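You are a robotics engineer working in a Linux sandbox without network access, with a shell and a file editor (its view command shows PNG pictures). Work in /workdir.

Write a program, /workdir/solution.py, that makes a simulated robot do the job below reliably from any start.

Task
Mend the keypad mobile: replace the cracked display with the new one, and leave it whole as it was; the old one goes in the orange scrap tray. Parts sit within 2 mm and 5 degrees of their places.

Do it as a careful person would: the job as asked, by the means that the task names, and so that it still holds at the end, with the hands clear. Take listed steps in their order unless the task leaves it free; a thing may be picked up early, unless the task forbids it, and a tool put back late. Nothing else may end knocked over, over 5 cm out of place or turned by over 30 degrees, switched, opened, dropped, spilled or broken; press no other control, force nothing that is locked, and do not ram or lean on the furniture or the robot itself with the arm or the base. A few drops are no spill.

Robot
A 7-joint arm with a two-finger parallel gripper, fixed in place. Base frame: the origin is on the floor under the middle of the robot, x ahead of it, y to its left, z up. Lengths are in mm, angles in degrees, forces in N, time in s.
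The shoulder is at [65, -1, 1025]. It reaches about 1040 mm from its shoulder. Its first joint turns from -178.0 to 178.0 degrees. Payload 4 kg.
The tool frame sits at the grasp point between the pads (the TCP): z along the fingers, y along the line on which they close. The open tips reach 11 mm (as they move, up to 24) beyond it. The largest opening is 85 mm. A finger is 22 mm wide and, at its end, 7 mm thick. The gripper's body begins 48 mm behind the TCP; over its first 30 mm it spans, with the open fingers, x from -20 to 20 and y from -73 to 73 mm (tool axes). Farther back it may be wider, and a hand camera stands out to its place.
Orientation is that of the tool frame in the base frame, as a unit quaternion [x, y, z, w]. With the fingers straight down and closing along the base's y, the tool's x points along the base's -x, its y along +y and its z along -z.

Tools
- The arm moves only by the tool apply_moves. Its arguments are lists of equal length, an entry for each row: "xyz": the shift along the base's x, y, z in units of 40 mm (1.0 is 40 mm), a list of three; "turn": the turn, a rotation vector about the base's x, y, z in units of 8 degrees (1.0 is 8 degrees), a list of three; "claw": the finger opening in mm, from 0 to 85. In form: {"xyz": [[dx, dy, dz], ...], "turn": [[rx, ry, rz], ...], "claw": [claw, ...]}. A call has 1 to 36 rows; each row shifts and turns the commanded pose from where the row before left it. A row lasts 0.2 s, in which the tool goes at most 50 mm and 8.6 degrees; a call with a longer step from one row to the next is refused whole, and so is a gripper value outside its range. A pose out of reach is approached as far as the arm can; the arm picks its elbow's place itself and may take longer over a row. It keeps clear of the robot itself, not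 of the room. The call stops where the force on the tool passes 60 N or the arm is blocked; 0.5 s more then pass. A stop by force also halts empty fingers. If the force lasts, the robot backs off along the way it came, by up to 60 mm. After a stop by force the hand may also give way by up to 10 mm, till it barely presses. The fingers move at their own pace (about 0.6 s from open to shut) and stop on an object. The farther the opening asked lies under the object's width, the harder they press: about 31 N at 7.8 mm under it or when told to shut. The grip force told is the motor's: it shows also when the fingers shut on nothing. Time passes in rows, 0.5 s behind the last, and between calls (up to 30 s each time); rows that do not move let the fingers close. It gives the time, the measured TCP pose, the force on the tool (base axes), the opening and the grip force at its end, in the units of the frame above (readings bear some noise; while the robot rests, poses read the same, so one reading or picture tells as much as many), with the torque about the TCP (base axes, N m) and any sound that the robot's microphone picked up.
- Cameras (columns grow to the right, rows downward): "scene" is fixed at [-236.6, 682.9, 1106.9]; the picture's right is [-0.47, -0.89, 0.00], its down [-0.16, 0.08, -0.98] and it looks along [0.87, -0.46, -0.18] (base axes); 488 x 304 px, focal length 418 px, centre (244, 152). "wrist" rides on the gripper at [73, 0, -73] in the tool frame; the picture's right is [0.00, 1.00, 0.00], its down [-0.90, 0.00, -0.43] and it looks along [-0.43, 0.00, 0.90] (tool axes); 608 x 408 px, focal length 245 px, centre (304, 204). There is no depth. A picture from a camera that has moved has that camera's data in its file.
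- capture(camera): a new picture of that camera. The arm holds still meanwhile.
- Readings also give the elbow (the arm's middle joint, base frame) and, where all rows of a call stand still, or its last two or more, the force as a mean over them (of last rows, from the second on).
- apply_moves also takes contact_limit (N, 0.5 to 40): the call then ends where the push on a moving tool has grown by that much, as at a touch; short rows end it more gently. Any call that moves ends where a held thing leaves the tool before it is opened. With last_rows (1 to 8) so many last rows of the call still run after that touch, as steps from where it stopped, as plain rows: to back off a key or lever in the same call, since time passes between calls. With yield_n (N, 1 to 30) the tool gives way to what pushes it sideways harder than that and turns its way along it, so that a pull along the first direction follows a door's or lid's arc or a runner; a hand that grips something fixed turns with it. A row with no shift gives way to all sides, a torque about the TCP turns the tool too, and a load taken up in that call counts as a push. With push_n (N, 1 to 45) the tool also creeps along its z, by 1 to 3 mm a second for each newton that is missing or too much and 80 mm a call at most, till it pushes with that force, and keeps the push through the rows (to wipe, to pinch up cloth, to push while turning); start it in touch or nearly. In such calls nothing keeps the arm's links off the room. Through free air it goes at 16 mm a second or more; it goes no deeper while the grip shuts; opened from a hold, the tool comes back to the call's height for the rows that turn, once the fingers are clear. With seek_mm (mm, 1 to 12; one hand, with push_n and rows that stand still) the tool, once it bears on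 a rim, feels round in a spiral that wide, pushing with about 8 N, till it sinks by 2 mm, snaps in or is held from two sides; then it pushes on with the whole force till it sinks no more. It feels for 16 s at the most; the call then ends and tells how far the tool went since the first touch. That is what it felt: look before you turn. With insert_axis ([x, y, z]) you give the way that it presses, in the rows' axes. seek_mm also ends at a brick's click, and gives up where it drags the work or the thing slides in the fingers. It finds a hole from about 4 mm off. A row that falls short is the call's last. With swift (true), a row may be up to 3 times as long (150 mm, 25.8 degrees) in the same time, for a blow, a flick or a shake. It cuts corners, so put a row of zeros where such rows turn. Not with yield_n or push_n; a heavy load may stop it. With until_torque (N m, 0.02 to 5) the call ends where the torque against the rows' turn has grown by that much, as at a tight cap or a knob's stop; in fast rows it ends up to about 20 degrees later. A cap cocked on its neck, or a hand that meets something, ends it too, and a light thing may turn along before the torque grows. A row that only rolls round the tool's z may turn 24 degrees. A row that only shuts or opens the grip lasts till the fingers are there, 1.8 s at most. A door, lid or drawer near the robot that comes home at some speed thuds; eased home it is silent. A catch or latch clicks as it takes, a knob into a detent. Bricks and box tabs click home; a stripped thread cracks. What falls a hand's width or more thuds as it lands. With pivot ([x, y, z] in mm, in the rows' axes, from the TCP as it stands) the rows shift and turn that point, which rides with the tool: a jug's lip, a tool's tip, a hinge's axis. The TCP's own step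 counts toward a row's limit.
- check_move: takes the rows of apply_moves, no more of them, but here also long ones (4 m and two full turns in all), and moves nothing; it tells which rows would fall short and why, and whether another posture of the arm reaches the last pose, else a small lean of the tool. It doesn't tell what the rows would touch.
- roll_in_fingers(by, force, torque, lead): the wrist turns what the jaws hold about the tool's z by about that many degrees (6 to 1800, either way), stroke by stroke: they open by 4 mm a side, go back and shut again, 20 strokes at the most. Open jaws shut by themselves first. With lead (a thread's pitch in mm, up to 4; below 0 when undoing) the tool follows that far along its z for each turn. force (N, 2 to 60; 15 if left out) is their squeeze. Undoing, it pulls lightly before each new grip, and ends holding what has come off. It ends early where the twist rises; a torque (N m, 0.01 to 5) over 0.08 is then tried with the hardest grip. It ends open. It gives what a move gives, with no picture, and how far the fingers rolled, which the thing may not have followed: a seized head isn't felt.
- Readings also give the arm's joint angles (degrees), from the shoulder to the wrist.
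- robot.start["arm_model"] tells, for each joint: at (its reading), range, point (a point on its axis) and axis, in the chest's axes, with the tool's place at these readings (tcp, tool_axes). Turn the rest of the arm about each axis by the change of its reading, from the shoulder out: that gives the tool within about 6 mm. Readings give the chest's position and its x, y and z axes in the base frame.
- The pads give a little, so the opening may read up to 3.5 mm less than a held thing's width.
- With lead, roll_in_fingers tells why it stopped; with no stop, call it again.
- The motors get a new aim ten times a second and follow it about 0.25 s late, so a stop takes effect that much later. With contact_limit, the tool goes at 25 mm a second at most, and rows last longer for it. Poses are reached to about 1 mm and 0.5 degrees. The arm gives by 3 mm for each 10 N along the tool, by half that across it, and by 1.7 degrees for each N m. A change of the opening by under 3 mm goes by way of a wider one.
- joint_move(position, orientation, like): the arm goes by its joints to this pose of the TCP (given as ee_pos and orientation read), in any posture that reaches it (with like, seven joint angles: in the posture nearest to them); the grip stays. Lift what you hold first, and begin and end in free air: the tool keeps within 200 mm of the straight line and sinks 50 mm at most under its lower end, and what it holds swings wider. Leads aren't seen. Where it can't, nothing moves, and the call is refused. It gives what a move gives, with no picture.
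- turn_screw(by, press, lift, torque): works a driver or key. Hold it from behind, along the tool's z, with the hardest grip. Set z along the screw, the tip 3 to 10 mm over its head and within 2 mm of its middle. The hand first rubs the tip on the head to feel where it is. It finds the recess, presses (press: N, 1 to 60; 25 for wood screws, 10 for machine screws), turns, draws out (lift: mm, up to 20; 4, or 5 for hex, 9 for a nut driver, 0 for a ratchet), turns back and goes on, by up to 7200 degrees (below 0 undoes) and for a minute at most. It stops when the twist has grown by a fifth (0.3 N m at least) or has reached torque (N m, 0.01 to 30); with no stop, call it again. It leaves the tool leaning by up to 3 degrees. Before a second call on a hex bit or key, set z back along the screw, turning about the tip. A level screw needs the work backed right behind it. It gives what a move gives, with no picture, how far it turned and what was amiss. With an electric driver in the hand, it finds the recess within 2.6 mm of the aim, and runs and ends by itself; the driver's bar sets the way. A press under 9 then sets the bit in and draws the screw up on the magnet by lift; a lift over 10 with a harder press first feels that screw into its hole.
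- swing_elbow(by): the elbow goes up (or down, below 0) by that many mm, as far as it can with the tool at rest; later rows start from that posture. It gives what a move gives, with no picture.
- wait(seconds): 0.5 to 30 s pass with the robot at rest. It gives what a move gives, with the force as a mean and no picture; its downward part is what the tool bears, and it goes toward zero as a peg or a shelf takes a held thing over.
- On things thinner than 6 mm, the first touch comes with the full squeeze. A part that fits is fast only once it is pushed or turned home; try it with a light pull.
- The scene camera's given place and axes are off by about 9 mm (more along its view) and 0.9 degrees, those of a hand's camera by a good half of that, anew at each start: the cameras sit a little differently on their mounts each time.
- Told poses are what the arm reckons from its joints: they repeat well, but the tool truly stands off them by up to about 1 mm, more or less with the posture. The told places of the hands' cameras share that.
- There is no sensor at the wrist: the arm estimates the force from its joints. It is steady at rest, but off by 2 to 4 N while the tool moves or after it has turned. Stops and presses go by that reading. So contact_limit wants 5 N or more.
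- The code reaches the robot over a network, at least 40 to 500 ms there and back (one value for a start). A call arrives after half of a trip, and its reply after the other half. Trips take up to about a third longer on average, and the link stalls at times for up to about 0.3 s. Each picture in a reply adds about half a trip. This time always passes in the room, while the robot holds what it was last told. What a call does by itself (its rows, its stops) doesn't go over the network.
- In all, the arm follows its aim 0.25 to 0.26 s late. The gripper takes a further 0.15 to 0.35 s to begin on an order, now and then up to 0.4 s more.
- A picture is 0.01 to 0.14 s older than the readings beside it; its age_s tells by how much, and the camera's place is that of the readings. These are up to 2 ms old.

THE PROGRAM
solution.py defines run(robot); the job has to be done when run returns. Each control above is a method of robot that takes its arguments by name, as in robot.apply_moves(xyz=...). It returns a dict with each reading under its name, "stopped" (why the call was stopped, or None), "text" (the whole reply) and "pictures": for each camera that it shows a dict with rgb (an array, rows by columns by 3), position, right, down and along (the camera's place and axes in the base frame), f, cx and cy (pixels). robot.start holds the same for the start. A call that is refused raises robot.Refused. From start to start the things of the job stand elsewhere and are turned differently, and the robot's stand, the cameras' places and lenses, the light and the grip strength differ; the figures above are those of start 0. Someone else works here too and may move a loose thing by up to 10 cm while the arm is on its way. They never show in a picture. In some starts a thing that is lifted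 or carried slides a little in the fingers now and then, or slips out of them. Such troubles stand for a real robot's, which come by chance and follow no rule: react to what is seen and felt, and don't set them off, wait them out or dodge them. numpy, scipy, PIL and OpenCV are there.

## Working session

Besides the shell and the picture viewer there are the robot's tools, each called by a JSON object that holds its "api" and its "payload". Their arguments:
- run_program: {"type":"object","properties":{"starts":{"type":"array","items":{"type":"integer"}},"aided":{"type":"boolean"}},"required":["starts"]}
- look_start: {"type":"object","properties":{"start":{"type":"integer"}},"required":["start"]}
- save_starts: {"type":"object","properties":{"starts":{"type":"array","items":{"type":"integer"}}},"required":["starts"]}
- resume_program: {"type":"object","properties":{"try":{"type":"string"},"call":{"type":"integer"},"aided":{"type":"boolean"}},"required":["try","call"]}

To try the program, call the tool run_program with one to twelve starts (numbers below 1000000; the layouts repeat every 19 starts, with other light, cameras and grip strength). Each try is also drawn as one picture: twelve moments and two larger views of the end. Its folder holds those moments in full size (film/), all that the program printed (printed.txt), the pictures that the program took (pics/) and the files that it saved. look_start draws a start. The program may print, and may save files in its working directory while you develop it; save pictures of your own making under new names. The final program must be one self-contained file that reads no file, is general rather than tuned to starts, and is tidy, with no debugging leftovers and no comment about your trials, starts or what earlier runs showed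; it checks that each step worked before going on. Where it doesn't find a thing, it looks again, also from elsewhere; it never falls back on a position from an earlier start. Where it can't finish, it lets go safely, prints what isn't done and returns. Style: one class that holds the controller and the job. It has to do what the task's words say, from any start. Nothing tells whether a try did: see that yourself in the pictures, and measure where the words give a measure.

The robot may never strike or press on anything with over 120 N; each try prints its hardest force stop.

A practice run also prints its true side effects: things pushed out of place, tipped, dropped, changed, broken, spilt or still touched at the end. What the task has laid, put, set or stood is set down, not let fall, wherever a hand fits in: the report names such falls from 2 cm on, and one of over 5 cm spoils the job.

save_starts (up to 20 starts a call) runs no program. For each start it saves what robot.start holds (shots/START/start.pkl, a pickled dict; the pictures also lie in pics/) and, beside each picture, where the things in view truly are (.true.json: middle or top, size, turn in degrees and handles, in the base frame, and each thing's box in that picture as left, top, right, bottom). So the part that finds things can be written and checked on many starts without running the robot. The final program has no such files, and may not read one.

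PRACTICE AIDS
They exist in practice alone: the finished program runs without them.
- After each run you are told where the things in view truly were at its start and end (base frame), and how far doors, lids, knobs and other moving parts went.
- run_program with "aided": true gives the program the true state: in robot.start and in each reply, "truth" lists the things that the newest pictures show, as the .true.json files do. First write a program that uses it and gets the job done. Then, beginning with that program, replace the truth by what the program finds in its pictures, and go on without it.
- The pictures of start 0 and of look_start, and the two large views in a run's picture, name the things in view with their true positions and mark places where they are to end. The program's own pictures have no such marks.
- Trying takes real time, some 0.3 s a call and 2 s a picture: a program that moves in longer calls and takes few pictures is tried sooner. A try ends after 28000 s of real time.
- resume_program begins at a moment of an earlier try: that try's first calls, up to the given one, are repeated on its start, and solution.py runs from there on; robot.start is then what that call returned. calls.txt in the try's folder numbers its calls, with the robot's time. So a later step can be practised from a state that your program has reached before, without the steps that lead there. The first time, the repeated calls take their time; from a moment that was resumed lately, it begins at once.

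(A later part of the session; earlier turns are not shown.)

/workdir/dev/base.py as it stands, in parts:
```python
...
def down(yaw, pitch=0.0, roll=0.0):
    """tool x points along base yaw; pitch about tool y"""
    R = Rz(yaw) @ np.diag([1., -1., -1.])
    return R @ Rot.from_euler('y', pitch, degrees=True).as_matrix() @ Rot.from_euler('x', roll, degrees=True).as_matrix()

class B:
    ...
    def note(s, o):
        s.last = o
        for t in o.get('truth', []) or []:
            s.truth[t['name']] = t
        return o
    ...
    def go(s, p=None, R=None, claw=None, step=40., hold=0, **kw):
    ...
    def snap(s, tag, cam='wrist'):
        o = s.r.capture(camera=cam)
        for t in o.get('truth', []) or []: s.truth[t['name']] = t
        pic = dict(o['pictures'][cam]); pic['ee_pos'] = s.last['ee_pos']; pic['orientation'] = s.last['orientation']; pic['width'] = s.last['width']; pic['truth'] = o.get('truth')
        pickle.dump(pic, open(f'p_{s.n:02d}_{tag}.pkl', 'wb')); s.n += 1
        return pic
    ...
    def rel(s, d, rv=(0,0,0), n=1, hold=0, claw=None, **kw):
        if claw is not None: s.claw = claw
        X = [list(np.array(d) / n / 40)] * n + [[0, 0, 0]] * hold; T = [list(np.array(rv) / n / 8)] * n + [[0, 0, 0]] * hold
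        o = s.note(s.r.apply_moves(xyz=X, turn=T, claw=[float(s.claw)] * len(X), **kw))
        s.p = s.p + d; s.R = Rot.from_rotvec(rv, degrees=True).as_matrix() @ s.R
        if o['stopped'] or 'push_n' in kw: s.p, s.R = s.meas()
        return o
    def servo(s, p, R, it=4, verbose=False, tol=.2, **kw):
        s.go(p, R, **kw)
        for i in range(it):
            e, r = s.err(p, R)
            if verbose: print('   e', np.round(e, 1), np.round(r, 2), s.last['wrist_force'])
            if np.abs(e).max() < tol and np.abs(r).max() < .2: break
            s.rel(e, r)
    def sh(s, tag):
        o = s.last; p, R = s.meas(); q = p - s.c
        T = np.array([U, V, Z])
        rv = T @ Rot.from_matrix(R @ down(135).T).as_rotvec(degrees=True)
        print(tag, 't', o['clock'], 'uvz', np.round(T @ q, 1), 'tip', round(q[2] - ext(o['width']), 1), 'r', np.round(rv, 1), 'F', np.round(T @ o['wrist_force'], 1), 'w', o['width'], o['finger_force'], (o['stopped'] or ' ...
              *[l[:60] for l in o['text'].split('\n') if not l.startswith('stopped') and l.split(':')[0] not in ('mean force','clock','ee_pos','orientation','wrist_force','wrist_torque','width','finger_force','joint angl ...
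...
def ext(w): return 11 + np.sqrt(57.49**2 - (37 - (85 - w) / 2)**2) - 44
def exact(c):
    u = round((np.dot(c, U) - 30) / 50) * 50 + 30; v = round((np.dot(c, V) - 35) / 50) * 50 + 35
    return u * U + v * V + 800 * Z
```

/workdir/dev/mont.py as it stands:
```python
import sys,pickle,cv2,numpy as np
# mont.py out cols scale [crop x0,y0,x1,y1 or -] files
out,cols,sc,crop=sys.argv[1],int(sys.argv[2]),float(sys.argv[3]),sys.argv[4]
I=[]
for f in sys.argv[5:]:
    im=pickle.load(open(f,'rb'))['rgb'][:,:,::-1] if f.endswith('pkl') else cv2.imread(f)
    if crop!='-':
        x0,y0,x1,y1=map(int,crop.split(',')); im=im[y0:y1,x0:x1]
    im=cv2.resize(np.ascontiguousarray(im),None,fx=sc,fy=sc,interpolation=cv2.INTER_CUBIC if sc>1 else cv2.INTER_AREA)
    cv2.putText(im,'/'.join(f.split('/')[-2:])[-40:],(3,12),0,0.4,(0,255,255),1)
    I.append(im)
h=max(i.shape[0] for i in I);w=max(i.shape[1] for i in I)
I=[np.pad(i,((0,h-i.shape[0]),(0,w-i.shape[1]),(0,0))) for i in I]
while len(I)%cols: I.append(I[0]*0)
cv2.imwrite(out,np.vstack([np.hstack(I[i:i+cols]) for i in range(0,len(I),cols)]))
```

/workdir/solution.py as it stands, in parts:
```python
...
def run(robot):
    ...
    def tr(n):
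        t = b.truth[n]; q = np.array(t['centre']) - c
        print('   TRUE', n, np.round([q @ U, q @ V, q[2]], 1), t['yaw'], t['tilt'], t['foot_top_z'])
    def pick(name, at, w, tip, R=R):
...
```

{"api": "run_program", "payload": {"starts": [3], "aided": true}}

```text
start 3: the program ran to its end; ended at 135 s after 111 calls; force stops 0; side effects: none; picture: runs/006_start3/film.png
truly, at the start (base frame, mm): new display middle [511.0, 380.0, 815.0], turned -21.0 degrees; keypad phone middle [400.0, 499.0, 821.0], turned -45.0 degrees; black keypad middle [380.0, 518.0, 827.0], turned -45.0 degrees; red front cover middle [400.0, 499.0, 827.0], turned -45.0 degrees; cracked display middle [418.0, 480.0, 826.0], turned -45.0 degrees; scrap top [608.0, 283.0, 804.0], turned -45.0 degrees; orange scrap tray middle [608.0, 283.0, 811.0], turned -45.0 degrees; display rest middle [511.0, 380.0, 806.0], turned -21.0 degrees
truly, at the end (base frame, mm): new display middle [512.0, 384.0, 815.0], turned -23.0 degrees; keypad phone middle [400.0, 499.0, 821.0], turned -45.0 degrees; black keypad middle [380.0, 518.0, 827.0], turned -45.0 degrees; steel screen frame middle [607.0, 284.0, 805.0], turned -45.0 degrees; red front cover middle [400.0, 499.0, 827.0], turned -45.0 degrees; cracked display middle [418.0, 480.0, 826.0], turned -45.0 degrees; scrap top [608.0, 283.0, 804.0], turned -45.0 degrees; keypad phone leaflet middle [512.0, 611.0, 933.0], turned -45.0 degrees; display rest middle [510.0, 379.0, 806.0], turned -21.0 degrees; orange scrap tray middle [608.0, 283.0, 811.0], turned -45.0 degrees; screen warmer middle [679.0, 735.0, 839.0], turned 135.0 degrees; warmer plug middle [757.0, 445.0, 844.0], turned 135.0 degrees;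 warmer cord middle [789.0, 547.0, 817.0]
truly, parts that move: glass cleaner trigger turns from 0 (shut) to 20 (open) degrees: -0 at the start, -0 to -0 on the way, -0 at the end
TRUE red front cover [-149.9  -20.5   44. ] -45.0 0 [842.0, 847.0]
above t 123.0 uvz [ 0.1 -0.3 54.3] tip 32.7 r [0.  0.  0.3] F [-0.6 -1.4 -0.5] w 47.2 19.3 
touch t 125.6 uvz [-0.   0.4 48.1] tip 26.5 r [0.  0.  0.2] F [0.3 2.3 0.4] w 47.2 19.3 stopped in row 10: the force on the tool heard: snap
press t 126.8 uvz [-0.   0.3 48.1] tip 26.5 r [0.1 0.  0.2] F [2.3 3.6 2.4] w 47.2 19.1 
press t 127.9 uvz [-0.   0.3 48.1] tip 26.5 r [0.1 0.  0.2] F [2.5 2.6 5.3] w 47.2 19.6 
press t 129.1 uvz [-0.   0.3 48.1] tip 26.5 r [0.1 0.  0.2] F [2.6 1.9 6.8] w 47.2 19.7 
press t 130.2 uvz [-0.1  0.3 48.1] tip 26.5 r [0.1 0.  0.2] F [2.9 0.8 9.9] w 47.2 19.7 
press t 131.4 uvz [-0.   0.3 48.1] tip 26.5 r [0.1 0.  0.2] F [ 2.9  0.4 11.4] w 47.2 19.8 
open t 132.9 uvz [-0.   0.3 48. ] tip 27.7 r [0.  0.  0.3] F [0.1 1.7 0.1] w 54.0 0.0 
   TRUE red front cover [-0.   0.7 27. ] -45.0 0 [824.0, 830.0]
```

```bash
cd /workdir; rm v/a.png; d=$(ls -d runs/* | tail -1); cat $d/printed.txt | cut -c1-200; python3 dev/mont.py v/a.png 6 1.3 184,114,424,354 $d/p_*.pkl
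```

```text
at t 7.2 uvz [-0.  -0.2 47.1] tip 26.8 r [ 0.  -0.1 -0.2] F [-1.6  0.5  2.8] w 54.0 0.1 
grip t 8.6 uvz [ 0.1  0.2 47.3] tip 25.7 r [ 0.2 -0.2 -0.2] F [-2.5  2.8  2.7] w 46.8 19.6 
pull t 10.6 uvz [-0.  -0.6 51.8] tip 30.2 r [ 0.2 -0.2 -0.2] F [-1.8  0.9  1.4] w 46.8 19.6  heard: pop
up t 11.6 uvz [ 0.1 -0.9 65.1] tip 43.5 r [ 0.  -0.1 -0.2] F [-1.5 -0.4  0.5] w 46.8 19.6 
   TRUE red front cover [-0.  -0.7 45. ] -45.0 0 [842.0, 848.0]
above t 15.4 uvz [-150.1  -19.8   31.1] tip 9.5 r [ 0.  -0.1 -0.2] F [-1.6  0.4  1.9] w 46.8 19.6 
touch t 18.2 uvz [-150.   -19.7   23.1] tip 1.5 r [ 0.  -0.1 -0.2] F [ 0.9 -0.6  2.3] w 46.8 19.1 stopped in row 11: the force on the tool
open t 19.4 uvz [-150.1  -19.7   23.1] tip 2.8 r [ 0.  -0.1 -0.2] F [ 1.3 -0.6  2.1] w 54.0 0.2 
   TRUE red front cover [-149.9  -20.5    3. ] -45.0 0 [800.0, 806.0]
at t 25.0 uvz [25.3 -0.  49.3] tip 27.2 r [-0.3 -0.2 -0.3] F [-0.2  0.9  0.9] w 44.0 0.1 
grip t 26.5 uvz [25.4  0.6 49.5] tip 26.5 r [-0.2 -0.1 -0. ] F [-1.7  2.4  0.9] w 36.8 19.1 
pull t 28.1 uvz [25.8 -1.1 52.5] tip 28.7 r [-0.2 -0.2 -0.2] F [-0.8  0.5  0.5] w 28.4 0.1 stopped in row 5: the held thing left th
up t 29.5 uvz [25.9 -0.4 64.6] tip 40.8 r [-0.3 -0.1 -0.2] F [-0.6 -0.4 -0.3] w 29.2 0.0 
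   TRUE steel screen frame [26.2 -0.  27. ] -45.0 0 [825.0, 828.0]
above t 35.6 uvz [-250.1  -19.2   32. ] tip 8.2 r [-0.   0.1  0.4] F [ 0.6 -1.4  0. ] w 29.2 0.0 
touch t 38.7 uvz [-250.   -19.6   24. ] tip 0.2 r [-0.   0.1  0.3] F [-0.5  0.8  1.3] w 29.2 0.1 stopped in row 12: the force on the tool
open t 40.0 uvz [-250.   -19.6   24. ] tip 2.0 r [-0.   0.1  0.3] F [-0.6  0.9  0.5] w 44.4 0.1 
   TRUE steel screen frame [26.2 -0.  27. ] -45.0 0 [825.0, 828.0]
at t 46.0 uvz [25.7 -0.4 48. ] tip 25.5 r [ 0.1  0.1 -0.2] F [-0.4  0.7  1.8] w 41.2 0.0 
grip t 47.5 uvz [25.6  0.3 48.4] tip 25.4 r [ 0.6 -0.2 -0.2] F [-0.4  2.8  0.4] w 36.8 24.9 
pull t 49.6 uvz [25.9 -0.9 53.7] tip 30.7 r [ 0.3 -0.2 -0.2] F [ 0.1  1.4 -1.4] w 36.8 24.7  heard: pop
up t 50.5 uvz [26.2  0.3 64.9] tip 41.9 r [ 0.1  0.  -0.2] F [ 0.   1.7 -1.1] w 36.8 25.0 
   TRUE cracked display [26.2 -0.  26. ] -45.0 0 [824.0, 827.0]
above t 56.2 uvz [298.5  -5.1  36. ] tip 13.0 r [ 0.1  0.  -0.2] F [-0.6  1.3  0. ] w 36.8 24.6 
touch t 59.4 uvz [298.7  -4.5  27.2] tip 4.2 r [ 0.1  0.  -0.2] F [0.4 0.3 1.7] w 36.8 24.9 stopped in row 12: the force on the tool
open t 60.8 uvz [298.7  -4.5  27.2] tip 4.7 r [ 0.1  0.  -0.2] F [0.5 0.4 1.1] w 41.2 0.1 
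   TRUE cracked display [26.2 -0.  26. ] -45.0 0 [824.0, 827.0]
at t 66.9 uvz [163.2  -5.5  37.3] tip 14.8 r [ 0.3 -0.  24. ] F [ 0.5 -0.1 -0.6] w 41.2 0.0 
grip t 68.3 uvz [163.3  -5.   37.3] tip 13.3 r [ 0.3 -0.  24. ] F [0.4 1.  0. ] w 26.4 0.4 
pull t 70.3 uvz [163.7  -5.2  42.3] tip 18.3 r [ 0.3 -0.  24. ] F [ 0.4  0.2 -2.6] w 26.4 0.1 
up t 71.5 uvz [162.6  -5.8  64.5] tip 40.5 r [-0.  -0.3 24. ] F [ 0.6  0.9 -1.3] w 26.4 0.1 
   TRUE new display [160.5  -1.4  15. ] -23.0 0 [813.0, 816.0]
above t 75.3 uvz [25.8  0.3 57.1] tip 33.1 r [-0.1 -0.1 -0.2] F [0.1 0.4 0.4] w 26.4 0.0 
touch t 77.8 uvz [25.7 -0.3 51.7] tip 27.7 r [-0.2 -0.2 -0.2] F [ 1.1 -1.2  1.1] w 26.4 0.0 stopped in row 10: the force on the tool
press t 79.0 uvz [25.7 -0.2 51.5] tip 27.5 r [-0.1 -0.1 -0.2] F [ 0.8 -1.9  2.9] w 26.4 0.1 
press t 80.2 uvz [25.7 -0.  51.4] tip 27.4 r [-0.  -0.3 -0.2] F [ 1.1 -2.5  4.3] w 26.4 0.1 
open t 81.9 uvz [25.7 -0.  51.6] tip 29.1 r [-0.1 -0.1 -0.2] F [ 0.7 -1.1 -0.5] w 41.2 0.0 
   TRUE new display [160.5  -1.4  15. ] -23.0 0 [813.0, 816.0]
at t 88.4 uvz [-250.   -20.    23.8] tip 1.8 r [0.2 0.3 0.1] F [-0.5 -0.6 -0.6] w 44.4 0.1 
grip t 89.7 uvz [-250.1  -20.    24.3] tip 0.5 r [-0.2 -0.1  0.1] F [-0.3 -0.3  0.4] w 29.2 0.1 
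pull t 91.8 uvz [-250.1  -20.2   28.9] tip 5.1 r [-0.2 -0.1  0.1] F [-0.4 -0.9 -1.2] w 29.2 0.1 
up t 93.3 uvz [-249.8  -20.2   64.8] tip 41.0 r [0.2 0.3 0.1] F [-0.1 -0.5 -1. ] w 29.2 0.1 
   TRUE steel screen frame [298.4  -5.    5. ] -45.0 0 [804.0, 807.0]
above t 98.6 uvz [26.1  0.2 56.3] tip 32.5 r [-0.1 -0.   0.1] F [ 0.8 -0.6  0.1] w 29.2 0.0 
touch t 101.0 uvz [26.2 -0.2 51.3] tip 27.5 r [-0.2 -0.1  0.1] F [-1.  -1.3  1.4] w 29.2 0.1 stopped in row 9: the force on the tool 
press t 102.2 uvz [26.2 -0.1 51.1] tip 27.3 r [-0.1 -0.   0.1] F [-1.  -1.7  3.1] w 29.2 0.1 
press t 103.4 uvz [26.2  0.1 51. ] tip 27.3 r [ 0.  -0.1  0.1] F [-0.8 -2.6  4.3] w 29.6 0.5 
press t 104.5 uvz [26.2  0.1 50.9] tip 27.2 r [ 0.  -0.1  0.1] F [-0.5 -3.   5.7] w 29.6 0.9 
open t 106.3 uvz [26.1 -0.1 50.2] tip 28.1 r [-0.2 -0.1  0.1] F [ 0.4 -0.5  0.2] w 44.0 0.1 
   TRUE steel screen frame [298.4  -5.    5. ] -45.0 0 [804.0, 807.0]
at t 114.0 uvz [-150.1  -19.7   23. ] tip 2.7 r [-0.2 -0.1 -0.3] F [-1.5 -0.6  0.2] w 54.0 0.1 
grip t 115.4 uvz [-150.   -19.5   23.9] tip 2.3 r [ 0.   0.  -0.2] F [-0.3 -0.6  2.2] w 47.2 19.9 
pull t 117.4 uvz [-150.4  -19.3   28.6] tip 7.0 r [ 0.   0.  -0.2] F [-1.3 -1.3 -1.1] w 47.2 19.7 
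up t 119.0 uvz [-150.3  -20.2   65.3] tip 43.7 r [ 0.   0.  -0.2] F [-0.4 -0.1 -2.6] w 47.2 20.1 
   TRUE red front cover [-149.9  -20.5   44. ] -45.0 0 [842.0, 847.0]
above t 123.0 uvz [ 0.1 -0.3 54.3] tip 32.7 r [0.  0.  0.3] F [-0.6 -1.4 -0.5] w 47.2 19.3 
touch t 125.6 uvz [-0.   0.4 48.1] tip 26.5 r [0.  0.  0.2] F [0.3 2.3 0.4] w 47.2 19.3 stopped in row 10: the force on the tool heard: snap
press t 126.8 uvz [-0.   0.3 48.1] tip 26.5 r [0.1 0.  0.2] F [2.3 3.6 2.4] w 47.2 19.1 
press t 127.9 uvz [-0.   0.3 48.1] tip 26.5 r [0.1 0.  0.2] F [2.5 2.6 5.3] w 47.2 19.6 
press t 129.1 uvz [-0.   0.3 48.1] tip 26.5 r [0.1 0.  0.2] F [2.6 1.9 6.8] w 47.2 19.7 
press t 130.2 uvz [-0.1  0.3 48.1] tip 26.5 r [0.1 0.  0.2] F [2.9 0.8 9.9] w 47.2 19.7 
press t 131.4 uvz [-0.   0.3 48.1] tip 26.5 r [0.1 0.  0.2] F [ 2.9  0.4 11.4] w 47.2 19.8 
open t 132.9 uvz [-0.   0.3 48. ] tip 27.7 r [0.  0.  0.3] F [0.1 1.7 0.1] w 54.0 0.0 
   TRUE red front cover [-0.   0.7 27. ] -45.0 0 [824.0, 830.0]
                                                                                                                                                                                                        
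```

View /workdir/v/a.png

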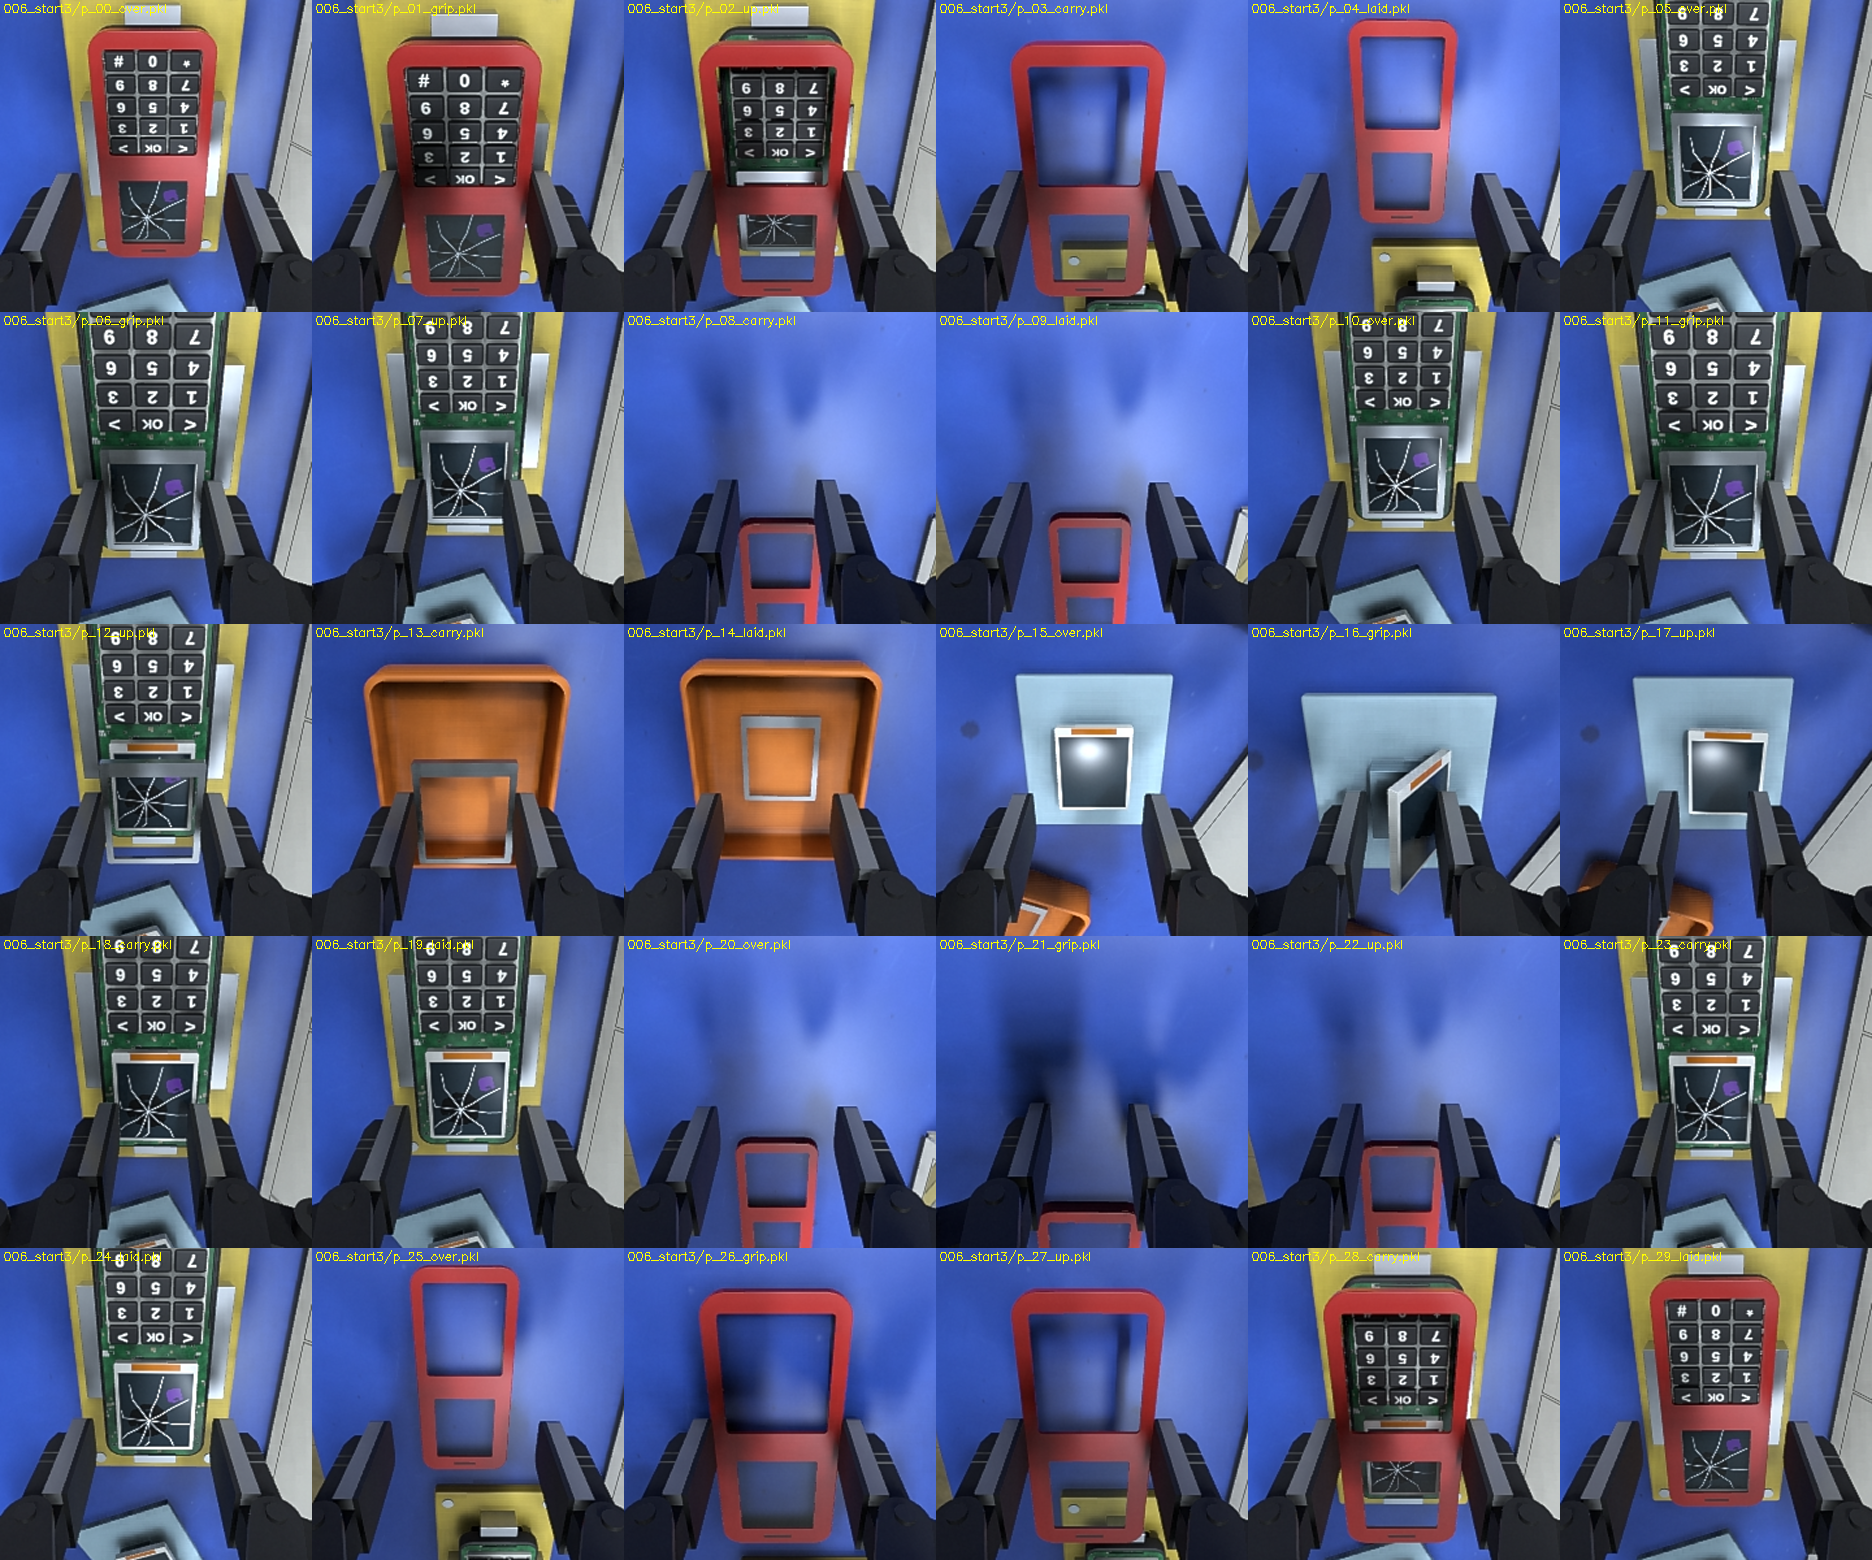

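```bash
cd /workdir && cat > dev/e4.py <<'EOF'
def run(robot):
    b = B(robot)
    c = b.c = exact(b.truth['keypad phone']['centre'])
    R = down(135)
    p = c - 100 * V + 230 * Z
    a = np.degrees(np.arctan2(p[1], p[0] - 60))
    b.note(robot.joint_move(position=list(p), orientation=list(Rot.from_matrix(R).as_quat()), like=[a, 25, 0, 80, 0, 75, 135 - a])); b.p = p; b.R = R
    b.snap('wide')
    for du, dv, z, yaw in [(0,-20,130,135), (0,0,75,205), (0,0,75,170), (-25,0,65,110), (30,0,65,135)]:
        b.go(c + du*U + dv*V + z*Z, down(yaw)); b.snap('cal')
    def tr(n):
        t = b.truth[n]; q = np.array(t['centre']) - c
        print('   TRUE', n, np.round([q @ U, q @ V, q[2]], 1), t['yaw'], t['tilt'], t['foot_top_z'])
    def pick(name, at, w, tip, R=R, under=12, feel=False):
        b.go(at + 68 * Z, R, claw=w + 6); b.snap('over')
        if feel:
            b.servo(at + (tip + 2 + ext(w)) * Z, R, step=5, it=1, tol=.4)
            b.rel(-8 * Z, n=10, contact_limit=5); b.sh('feel'); b.rel(1 * Z)
        else:
            b.servo(at + (tip + ext(w)) * Z, R, step=5, it=1, tol=.4)
        b.rel(0 * Z, claw=w - under, hold=1); b.sh('grip')
        b.rel(5 * Z, n=5, hold=2); b.sh('pull')
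        b.go(at + 62 * Z, R, step=8); b.snap('up'); tr(name)
    def put(name, at, w, tip, press=0):
        b.go(at + 62 * Z, R, step=20); b.snap('carry')
        b.servo(at + (tip + 6 + ext(w)) * Z, R, step=8, it=1, tol=.4); b.sh('above')
        b.rel(-12 * Z, n=12, contact_limit=5); b.sh('touch')
        for i in range(press):
            b.rel(-2.5 * Z, hold=2); b.sh('press')
        b.rel(0 * Z, claw=w + 7, hold=1)
        b.go(at + 68 * Z, R, step=8); b.snap('laid'); tr(name)
    cp = c - 150 * U - 20 * V; fp = c - 250 * U - 20 * V; d = c + 26 * U
    pick('red front cover', c, 47, 25.0); put('red front cover', cp, 47, 1.3)
    pick('steel screen frame', d, 37, 24.5, feel=True); put('steel screen frame', fp, 37, 0.5)
    pick('cracked display', d, 34, 24.5, feel=True, under=8); put('cracked display', c + 299 * U - 5 * V, 34, 5)
    t = b.truth['new display']; n = np.array(t['centre']); n[2] = 800
    pick('new display', n, 34, 12.8, down(180 + t['yaw']), under=4); put('new display', d, 34, 25, 2)
    pick('steel screen frame', fp, 37, 0.2, feel=True, under=5); put('steel screen frame', d, 37, 25.5, 2)
    pick('red front cover', cp, 47, 0.7, under=8); put('red front cover', c, 47, 27, 2)
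    print(' ' * 2500)
EOF
cat dev/base.py dev/e4.py > solution.py
```

```text
(no output)
```

{"api": "run_program", "payload": {"starts": [3], "aided": true}}

```text
start 3: the program ran to its end; ended at 147 s after 120 calls; force stops 0; side effects: none; picture: runs/007_start3/film.png
truly, at the start (base frame, mm): new display middle [511.0, 380.0, 815.0], turned -21.0 degrees; keypad phone middle [400.0, 499.0, 821.0], turned -45.0 degrees; black keypad middle [380.0, 518.0, 827.0], turned -45.0 degrees; red front cover middle [400.0, 499.0, 827.0], turned -45.0 degrees; cracked display middle [418.0, 480.0, 826.0], turned -45.0 degrees; scrap top [608.0, 283.0, 804.0], turned -45.0 degrees; orange scrap tray middle [608.0, 283.0, 811.0], turned -45.0 degrees; display rest middle [511.0, 380.0, 806.0], turned -21.0 degrees
truly, at the end (base frame, mm): new display middle [418.0, 480.0, 826.0], turned -45.0 degrees; keypad phone middle [400.0, 499.0, 821.0], turned -45.0 degrees; black keypad middle [380.0, 518.0, 827.0], turned -45.0 degrees; steel screen frame middle [418.0, 480.0, 827.0], turned -44.0 degrees; red front cover middle [400.0, 499.0, 827.0], turned -45.0 degrees; cracked display middle [608.0, 284.0, 806.0], turned -45.0 degrees; scrap top [609.0, 283.0, 804.0], turned -45.0 degrees; keypad phone leaflet middle [512.0, 611.0, 933.0], turned -45.0 degrees; display rest middle [511.0, 380.0, 806.0], turned -21.0 degrees; orange scrap tray middle [609.0, 283.0, 811.0], turned -45.0 degrees; screen warmer middle [679.0, 735.0, 839.0], turned 135.0 degrees; warmer plug middle [757.0, 445.0, 844.0], turned 135.0 degrees; warmer cord middle [789.0, 547.0, 817.0]
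truly, parts that move: glass cleaner trigger turns from 0 (shut) to 20 (open) degrees: -0 at the start, -0 to -0 on the way, -0 at the end
```

```bash
cd /workdir; rm v/a.png; d=$(ls -d runs/* | tail -1); cat $d/printed.txt | cut -c1-200 | head -36; python3 dev/mont.py v/a.png 6 1.3 184,114,424,354 $d/p_1[4-9]*.pkl $d/p_2[0-5]*.pkl
```

```text
grip t 18.3 uvz [-0.2  0.3 46.6] tip 25.0 r [-0.1 -0.   0.1] F [-1.4 -0.8  3.8] w 46.8 25.2 
pull t 20.3 uvz [-0.1  0.6 51.4] tip 29.8 r [-0.1 -0.   0.1] F [-1.2  0.6  1. ] w 46.8 24.6  heard: pop
   TRUE red front cover [ 0.7 -0.  43. ] -45.0 0 [840.0, 846.0]
above t 25.9 uvz [-149.6  -20.2   29.5] tip 7.9 r [ 0.1  0.  -0.3] F [-2.3 -0.6  3.1] w 46.8 25.1 
touch t 28.8 uvz [-150.2  -19.8   22.3] tip 0.7 r [ 0.   0.  -0.2] F [ 0.2 -0.1  0.7] w 46.8 24.8 stopped in row 12: the force on the tool
   TRUE red front cover [-149.9  -20.5    3. ] -45.0 0 [800.0, 806.0]
feel t 38.4 uvz [26.7  0.5 46.5] tip 24.3 r [0.  0.  0.3] F [-0.1 -1.   0.5] w 43.2 0.0 stopped in row 10: the force on the tool
grip t 40.3 uvz [26.6  0.3 47.4] tip 24.4 r [0.1 0.  0.3] F [-0.9 -0.1 -0.6] w 37.2 25.0 
pull t 42.3 uvz [26.4 -0.  52.1] tip 29.1 r [0.  0.  0.3] F [-0.8 -0.7 -1.6] w 37.2 25.0  heard: pop
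   TRUE steel screen frame [24.7 -0.  42. ] -45.0 0 [840.0, 843.0]
above t 49.2 uvz [-250.2  -20.7   29.8] tip 6.8 r [ 0.  0. -0.] F [ 0.1  0.3 -0.8] w 37.2 25.0 
touch t 51.9 uvz [-249.7  -20.3   23.4] tip 0.4 r [ 0.  0. -0.] F [ 0.9 -0.1  1.7] w 37.2 24.5 stopped in row 10: the force on the tool
   TRUE steel screen frame [-250.3  -20.5    1. ] -45.0 0 [800.0, 803.0]
feel t 61.6 uvz [26.   0.3 46.9] tip 24.3 r [ 0.1  0.  -0.2] F [0.1 0.8 0.7] w 40.4 0.1 stopped in row 9: the force on the tool 
grip t 63.7 uvz [25.9  0.6 48.6] tip 25.3 r [ 0.1  0.  -0.2] F [0.1 1.1 1.2] w 34.0 19.7 
pull t 65.7 uvz [25.4  0.5 52.9] tip 29.6 r [ 0.1  0.  -0.2] F [ 0.2 -0.1 -2.2] w 34.0 19.0 
   TRUE cracked display [26.2 -0.  40. ] -45.0 0 [838.0, 841.0]
above t 72.5 uvz [299.8  -4.1  34.7] tip 11.4 r [-0.2 -0.4 -0.2] F [ 0.3 -0.  -0.4] w 34.0 19.6 
touch t 75.3 uvz [300.1  -3.8  28.3] tip 5.0 r [-0.1 -0.1 -0.1] F [-0.2  0.2  0.6] w 34.0 19.4 stopped in row 12: the force on the tool
   TRUE cracked display [299.1  -4.3   6. ] -45.0 0 [804.0, 807.0]
grip t 83.7 uvz [162.6  -5.5  36. ] tip 12.7 r [-0.2  0.1 23.7] F [ 0.6  0.1 -2.2] w 34.0 7.6 
pull t 85.6 uvz [162.3  -5.1  41. ] tip 17.7 r [-0.2  0.1 23.7] F [ 0.7  0.1 -1.4] w 34.0 8.3 
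   TRUE new display [162.6  -6.4  40. ] -21.0 0 [838.0, 842.0]
above t 90.4 uvz [25.9 -0.7 54.2] tip 30.9 r [ 0.1 -0.3 -0.3] F [-0.6 -0.1 -0.3] w 34.0 8.6 
touch t 92.9 uvz [26.  -0.2 48.6] tip 25.3 r [ 0.1 -0.2 -0.3] F [-0.7  0.   1.6] w 34.0 7.9 stopped in row 10: the force on the tool
press t 94.1 uvz [26.1 -0.2 48.3] tip 25.0 r [ 0.3 -0.2 -0.3] F [-0.7 -1.6  5.5] w 34.0 8.0 
press t 95.2 uvz [26.1 -0.2 48.2] tip 24.9 r [ 0.4 -0.2 -0.3] F [-0.1 -3.   9. ] w 34.0 8.0 
   TRUE new display [26.2 -0.  26. ] -45.0 0 [824.0, 827.0]
feel t 106.0 uvz [-250.5  -19.6   22.4] tip 0.3 r [ 0.1  0.  -0.2] F [1.5 0.6 1.7] w 43.6 0.0 stopped in row 9: the force on the tool 
grip t 108.1 uvz [-250.6  -19.8   23.6] tip 0.6 r [ 0.2 -0.2 -0.2] F [0.5 0.8 0.7] w 36.8 11.6 
pull t 110.1 uvz [-250.6  -20.2   28.6] tip 5.6 r [ 0.2 -0.2 -0.2] F [ 1.1  1.  -1. ] w 36.8 11.5 
   TRUE steel screen frame [-249.6  -19.8   40. ] -45.0 0 [838.0, 841.0]
above t 117.0 uvz [26.7 -0.2 55.2] tip 32.2 r [ 0.1 -0.2  0.1] F [0.4 0.2 0.1] w 36.8 12.2 
touch t 119.3 uvz [26.2  0.3 50.9] tip 27.9 r [-0.  -0.3  0.1] F [-0.5 -0.5  1.2] w 36.8 12.4 stopped in row 8: the force on the tool 
press t 120.4 uvz [26.1  0.5 50.9] tip 27.9 r [ 0.1 -0.1  0.1] F [-0.4 -1.3  3.6] w 36.8 12.2 
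press t 121.6 uvz [26.2  0.5 50.4] tip 27.4 r [0.2 0.1 0.2] F [-0.1 -1.7  7.7] w 36.8 12.1 
```

View /workdir/v/a.png

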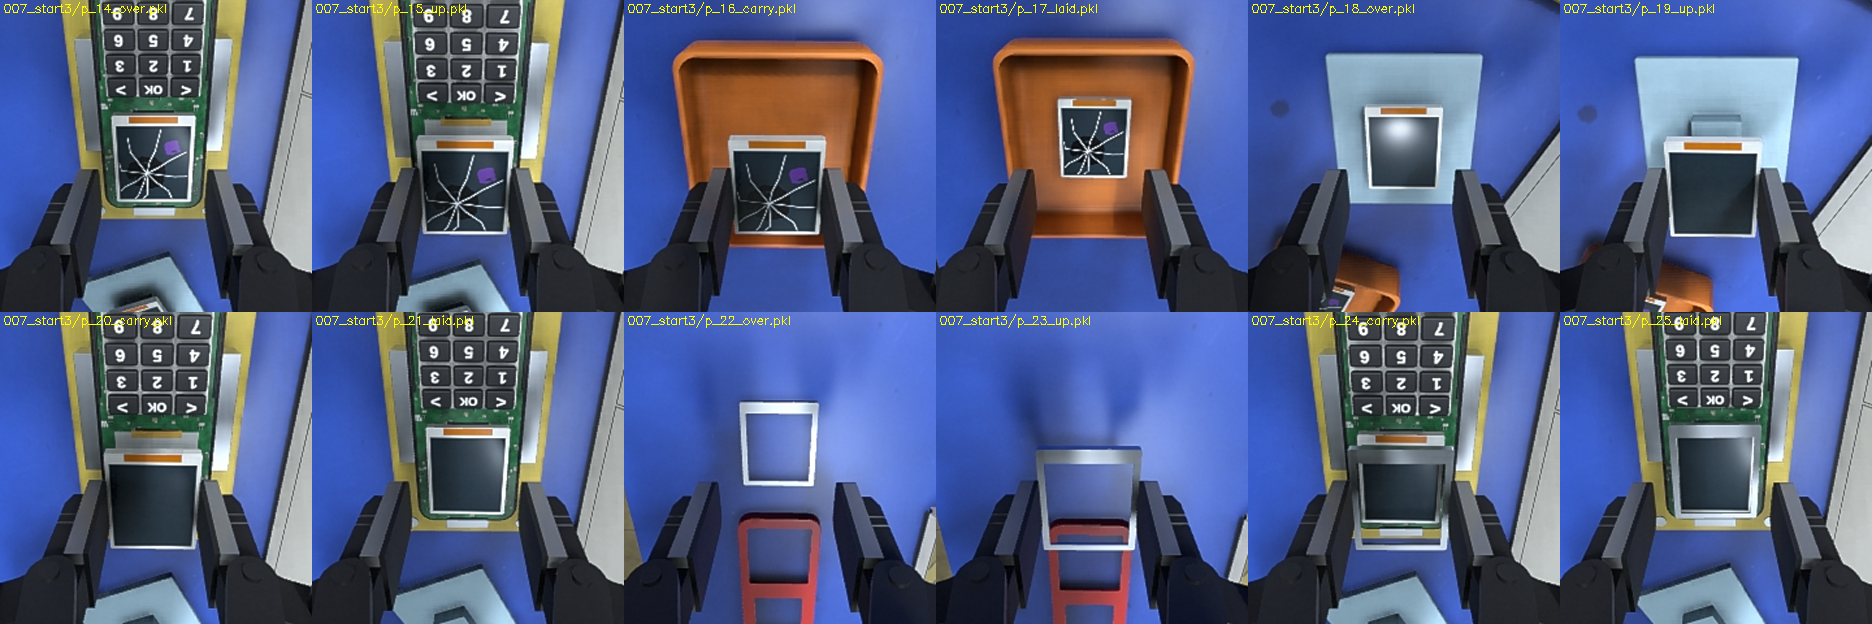

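```bash
cd /workdir; d=runs/007_start3; cat $d/printed.txt | cut -c1-200 | tail -n +37 | head -12; python3 dev/mont.py v/a.png 3 5 254,190,354,320 $d/p_1[01]*.pkl $d/p_2[1235]*.pkl
```

```text
   TRUE steel screen frame [26.2 -0.  28. ] -44.0 0 [827.0, 830.0]
grip t 130.9 uvz [-149.9  -20.2   22.2] tip 0.6 r [-0.3 -0.1 -0.1] F [0.2 0.1 0.9] w 47.2 19.5 
pull t 132.9 uvz [-149.8  -20.    27.9] tip 6.3 r [-0.3 -0.1 -0.1] F [-0.1  0.8 -0.9] w 47.2 19.7 
   TRUE red front cover [-149.9  -20.5   43. ] -45.0 1 [839.0, 846.0]
above t 138.3 uvz [-0.6  0.3 55.1] tip 33.5 r [ 0.   0.3 -0. ] F [ 0.9 -0.8 -0.3] w 47.2 19.5 
touch t 141.3 uvz [-0.5  0.5 46.3] tip 24.7 r [-0.3  0.  -0.2] F [-0.1  1.8  1.4] w 47.2 19.5 stopped in row 12: the force on the tool heard: snap, snap
press t 142.5 uvz [-0.4  0.5 46.3] tip 24.7 r [-0.3  0.  -0.2] F [0.3 0.7 4.3] w 47.2 19.9 
press t 143.7 uvz [-0.4  0.5 46.3] tip 24.7 r [-0.3  0.  -0.2] F [ 0.7 -1.1  8.5] w 47.2 19.7 
   TRUE red front cover [-0.   0.7 27. ] -45.0 0 [824.0, 830.0]
                                                                                                                                                                                                        
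```

View /workdir/v/a.png

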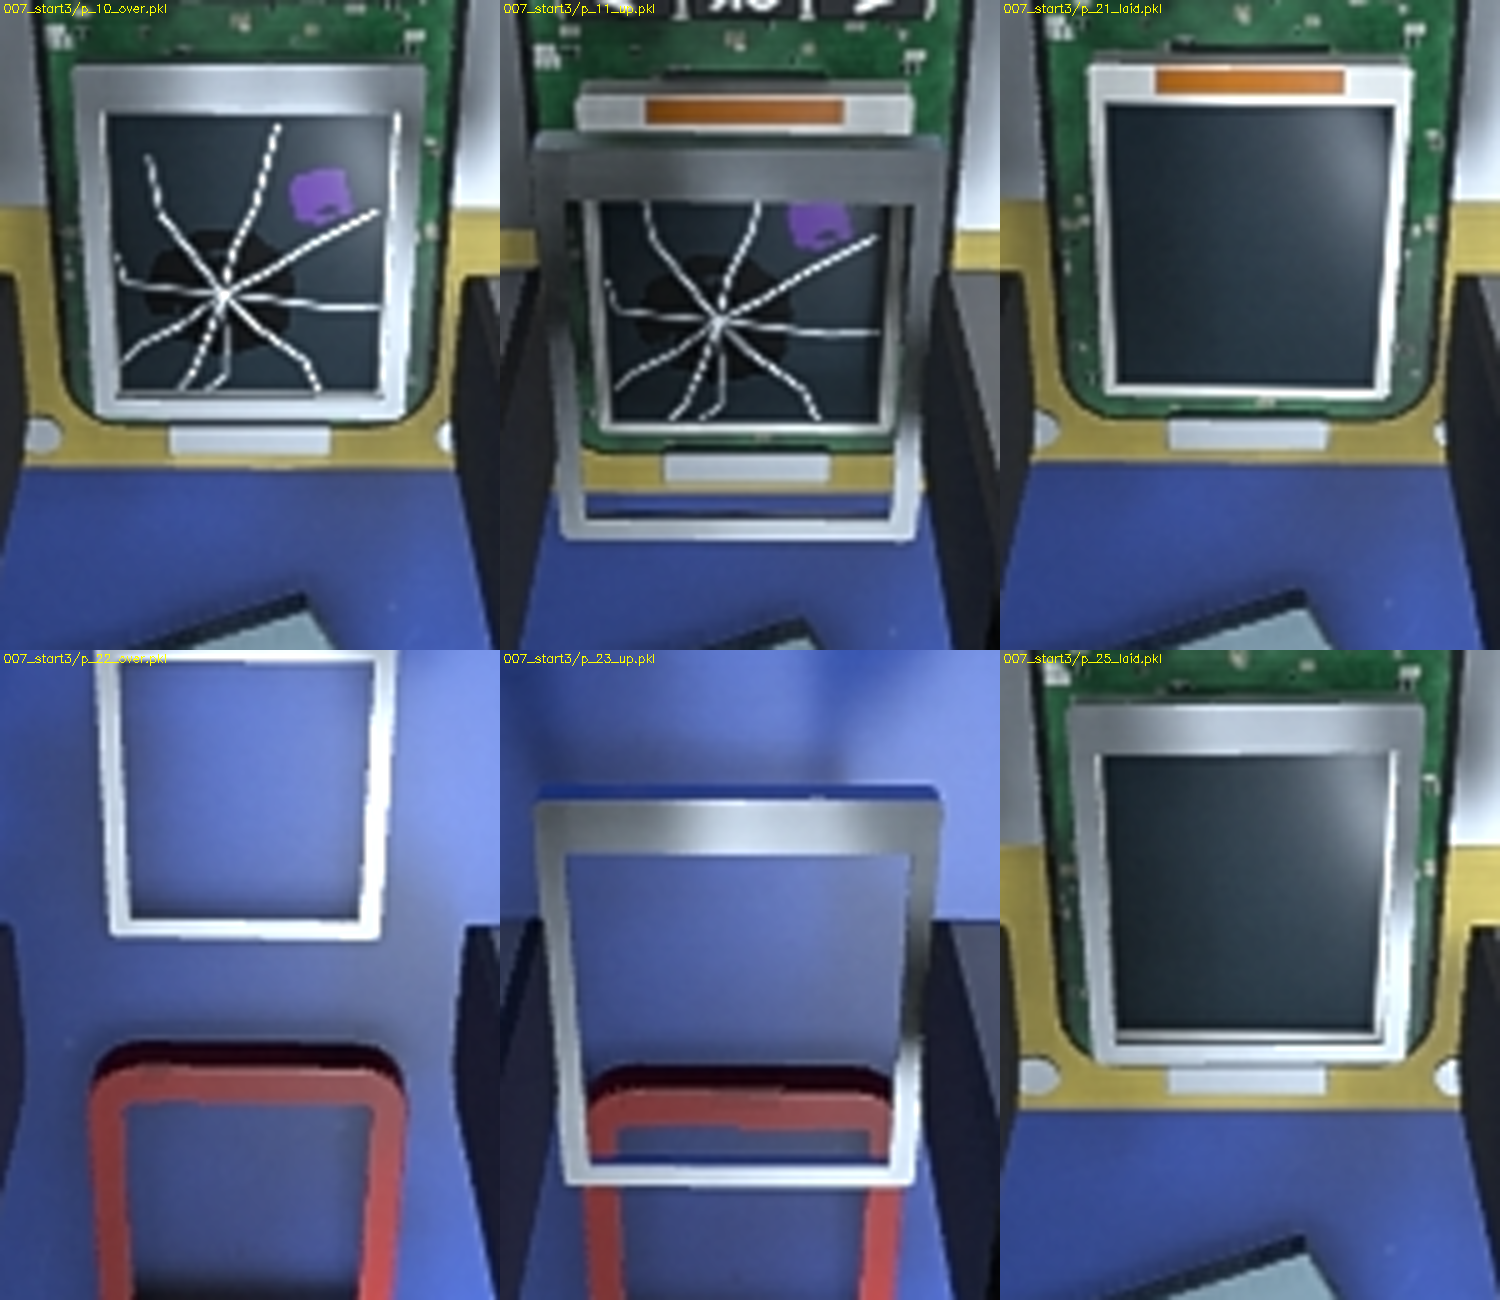

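```bash
cd /workdir && python3 - <<'EOF'
s=open('dev/e4.py').read()
s=s.replace("""        b.rel(0 * Z, claw=w + 7, hold=1)
""","""        if press and 'frame' in name:
            for rad in (0.8, 1.5):
                P = [np.zeros(3)] + [rad * (np.cos(a) * U + np.sin(a) * V) for a in np.arange(9) * np.pi / 4] + [np.zeros(3)] * 3
                X = (np.diff(P, axis=0) / 40).tolist()
                b.note(robot.apply_moves(xyz=X, turn=[[0, 0, 0]] * len(X), claw=[b.claw] * len(X))); b.sh('wiggle')
        b.rel(0 * Z, claw=w + 7, hold=1)
""")
s=s.replace("b.sh('above')","").replace("; \n","\n")
open('dev/e4.py','w').write(s)
EOF
cat dev/base.py dev/e4.py > solution.py
```

```text
(no output)
```

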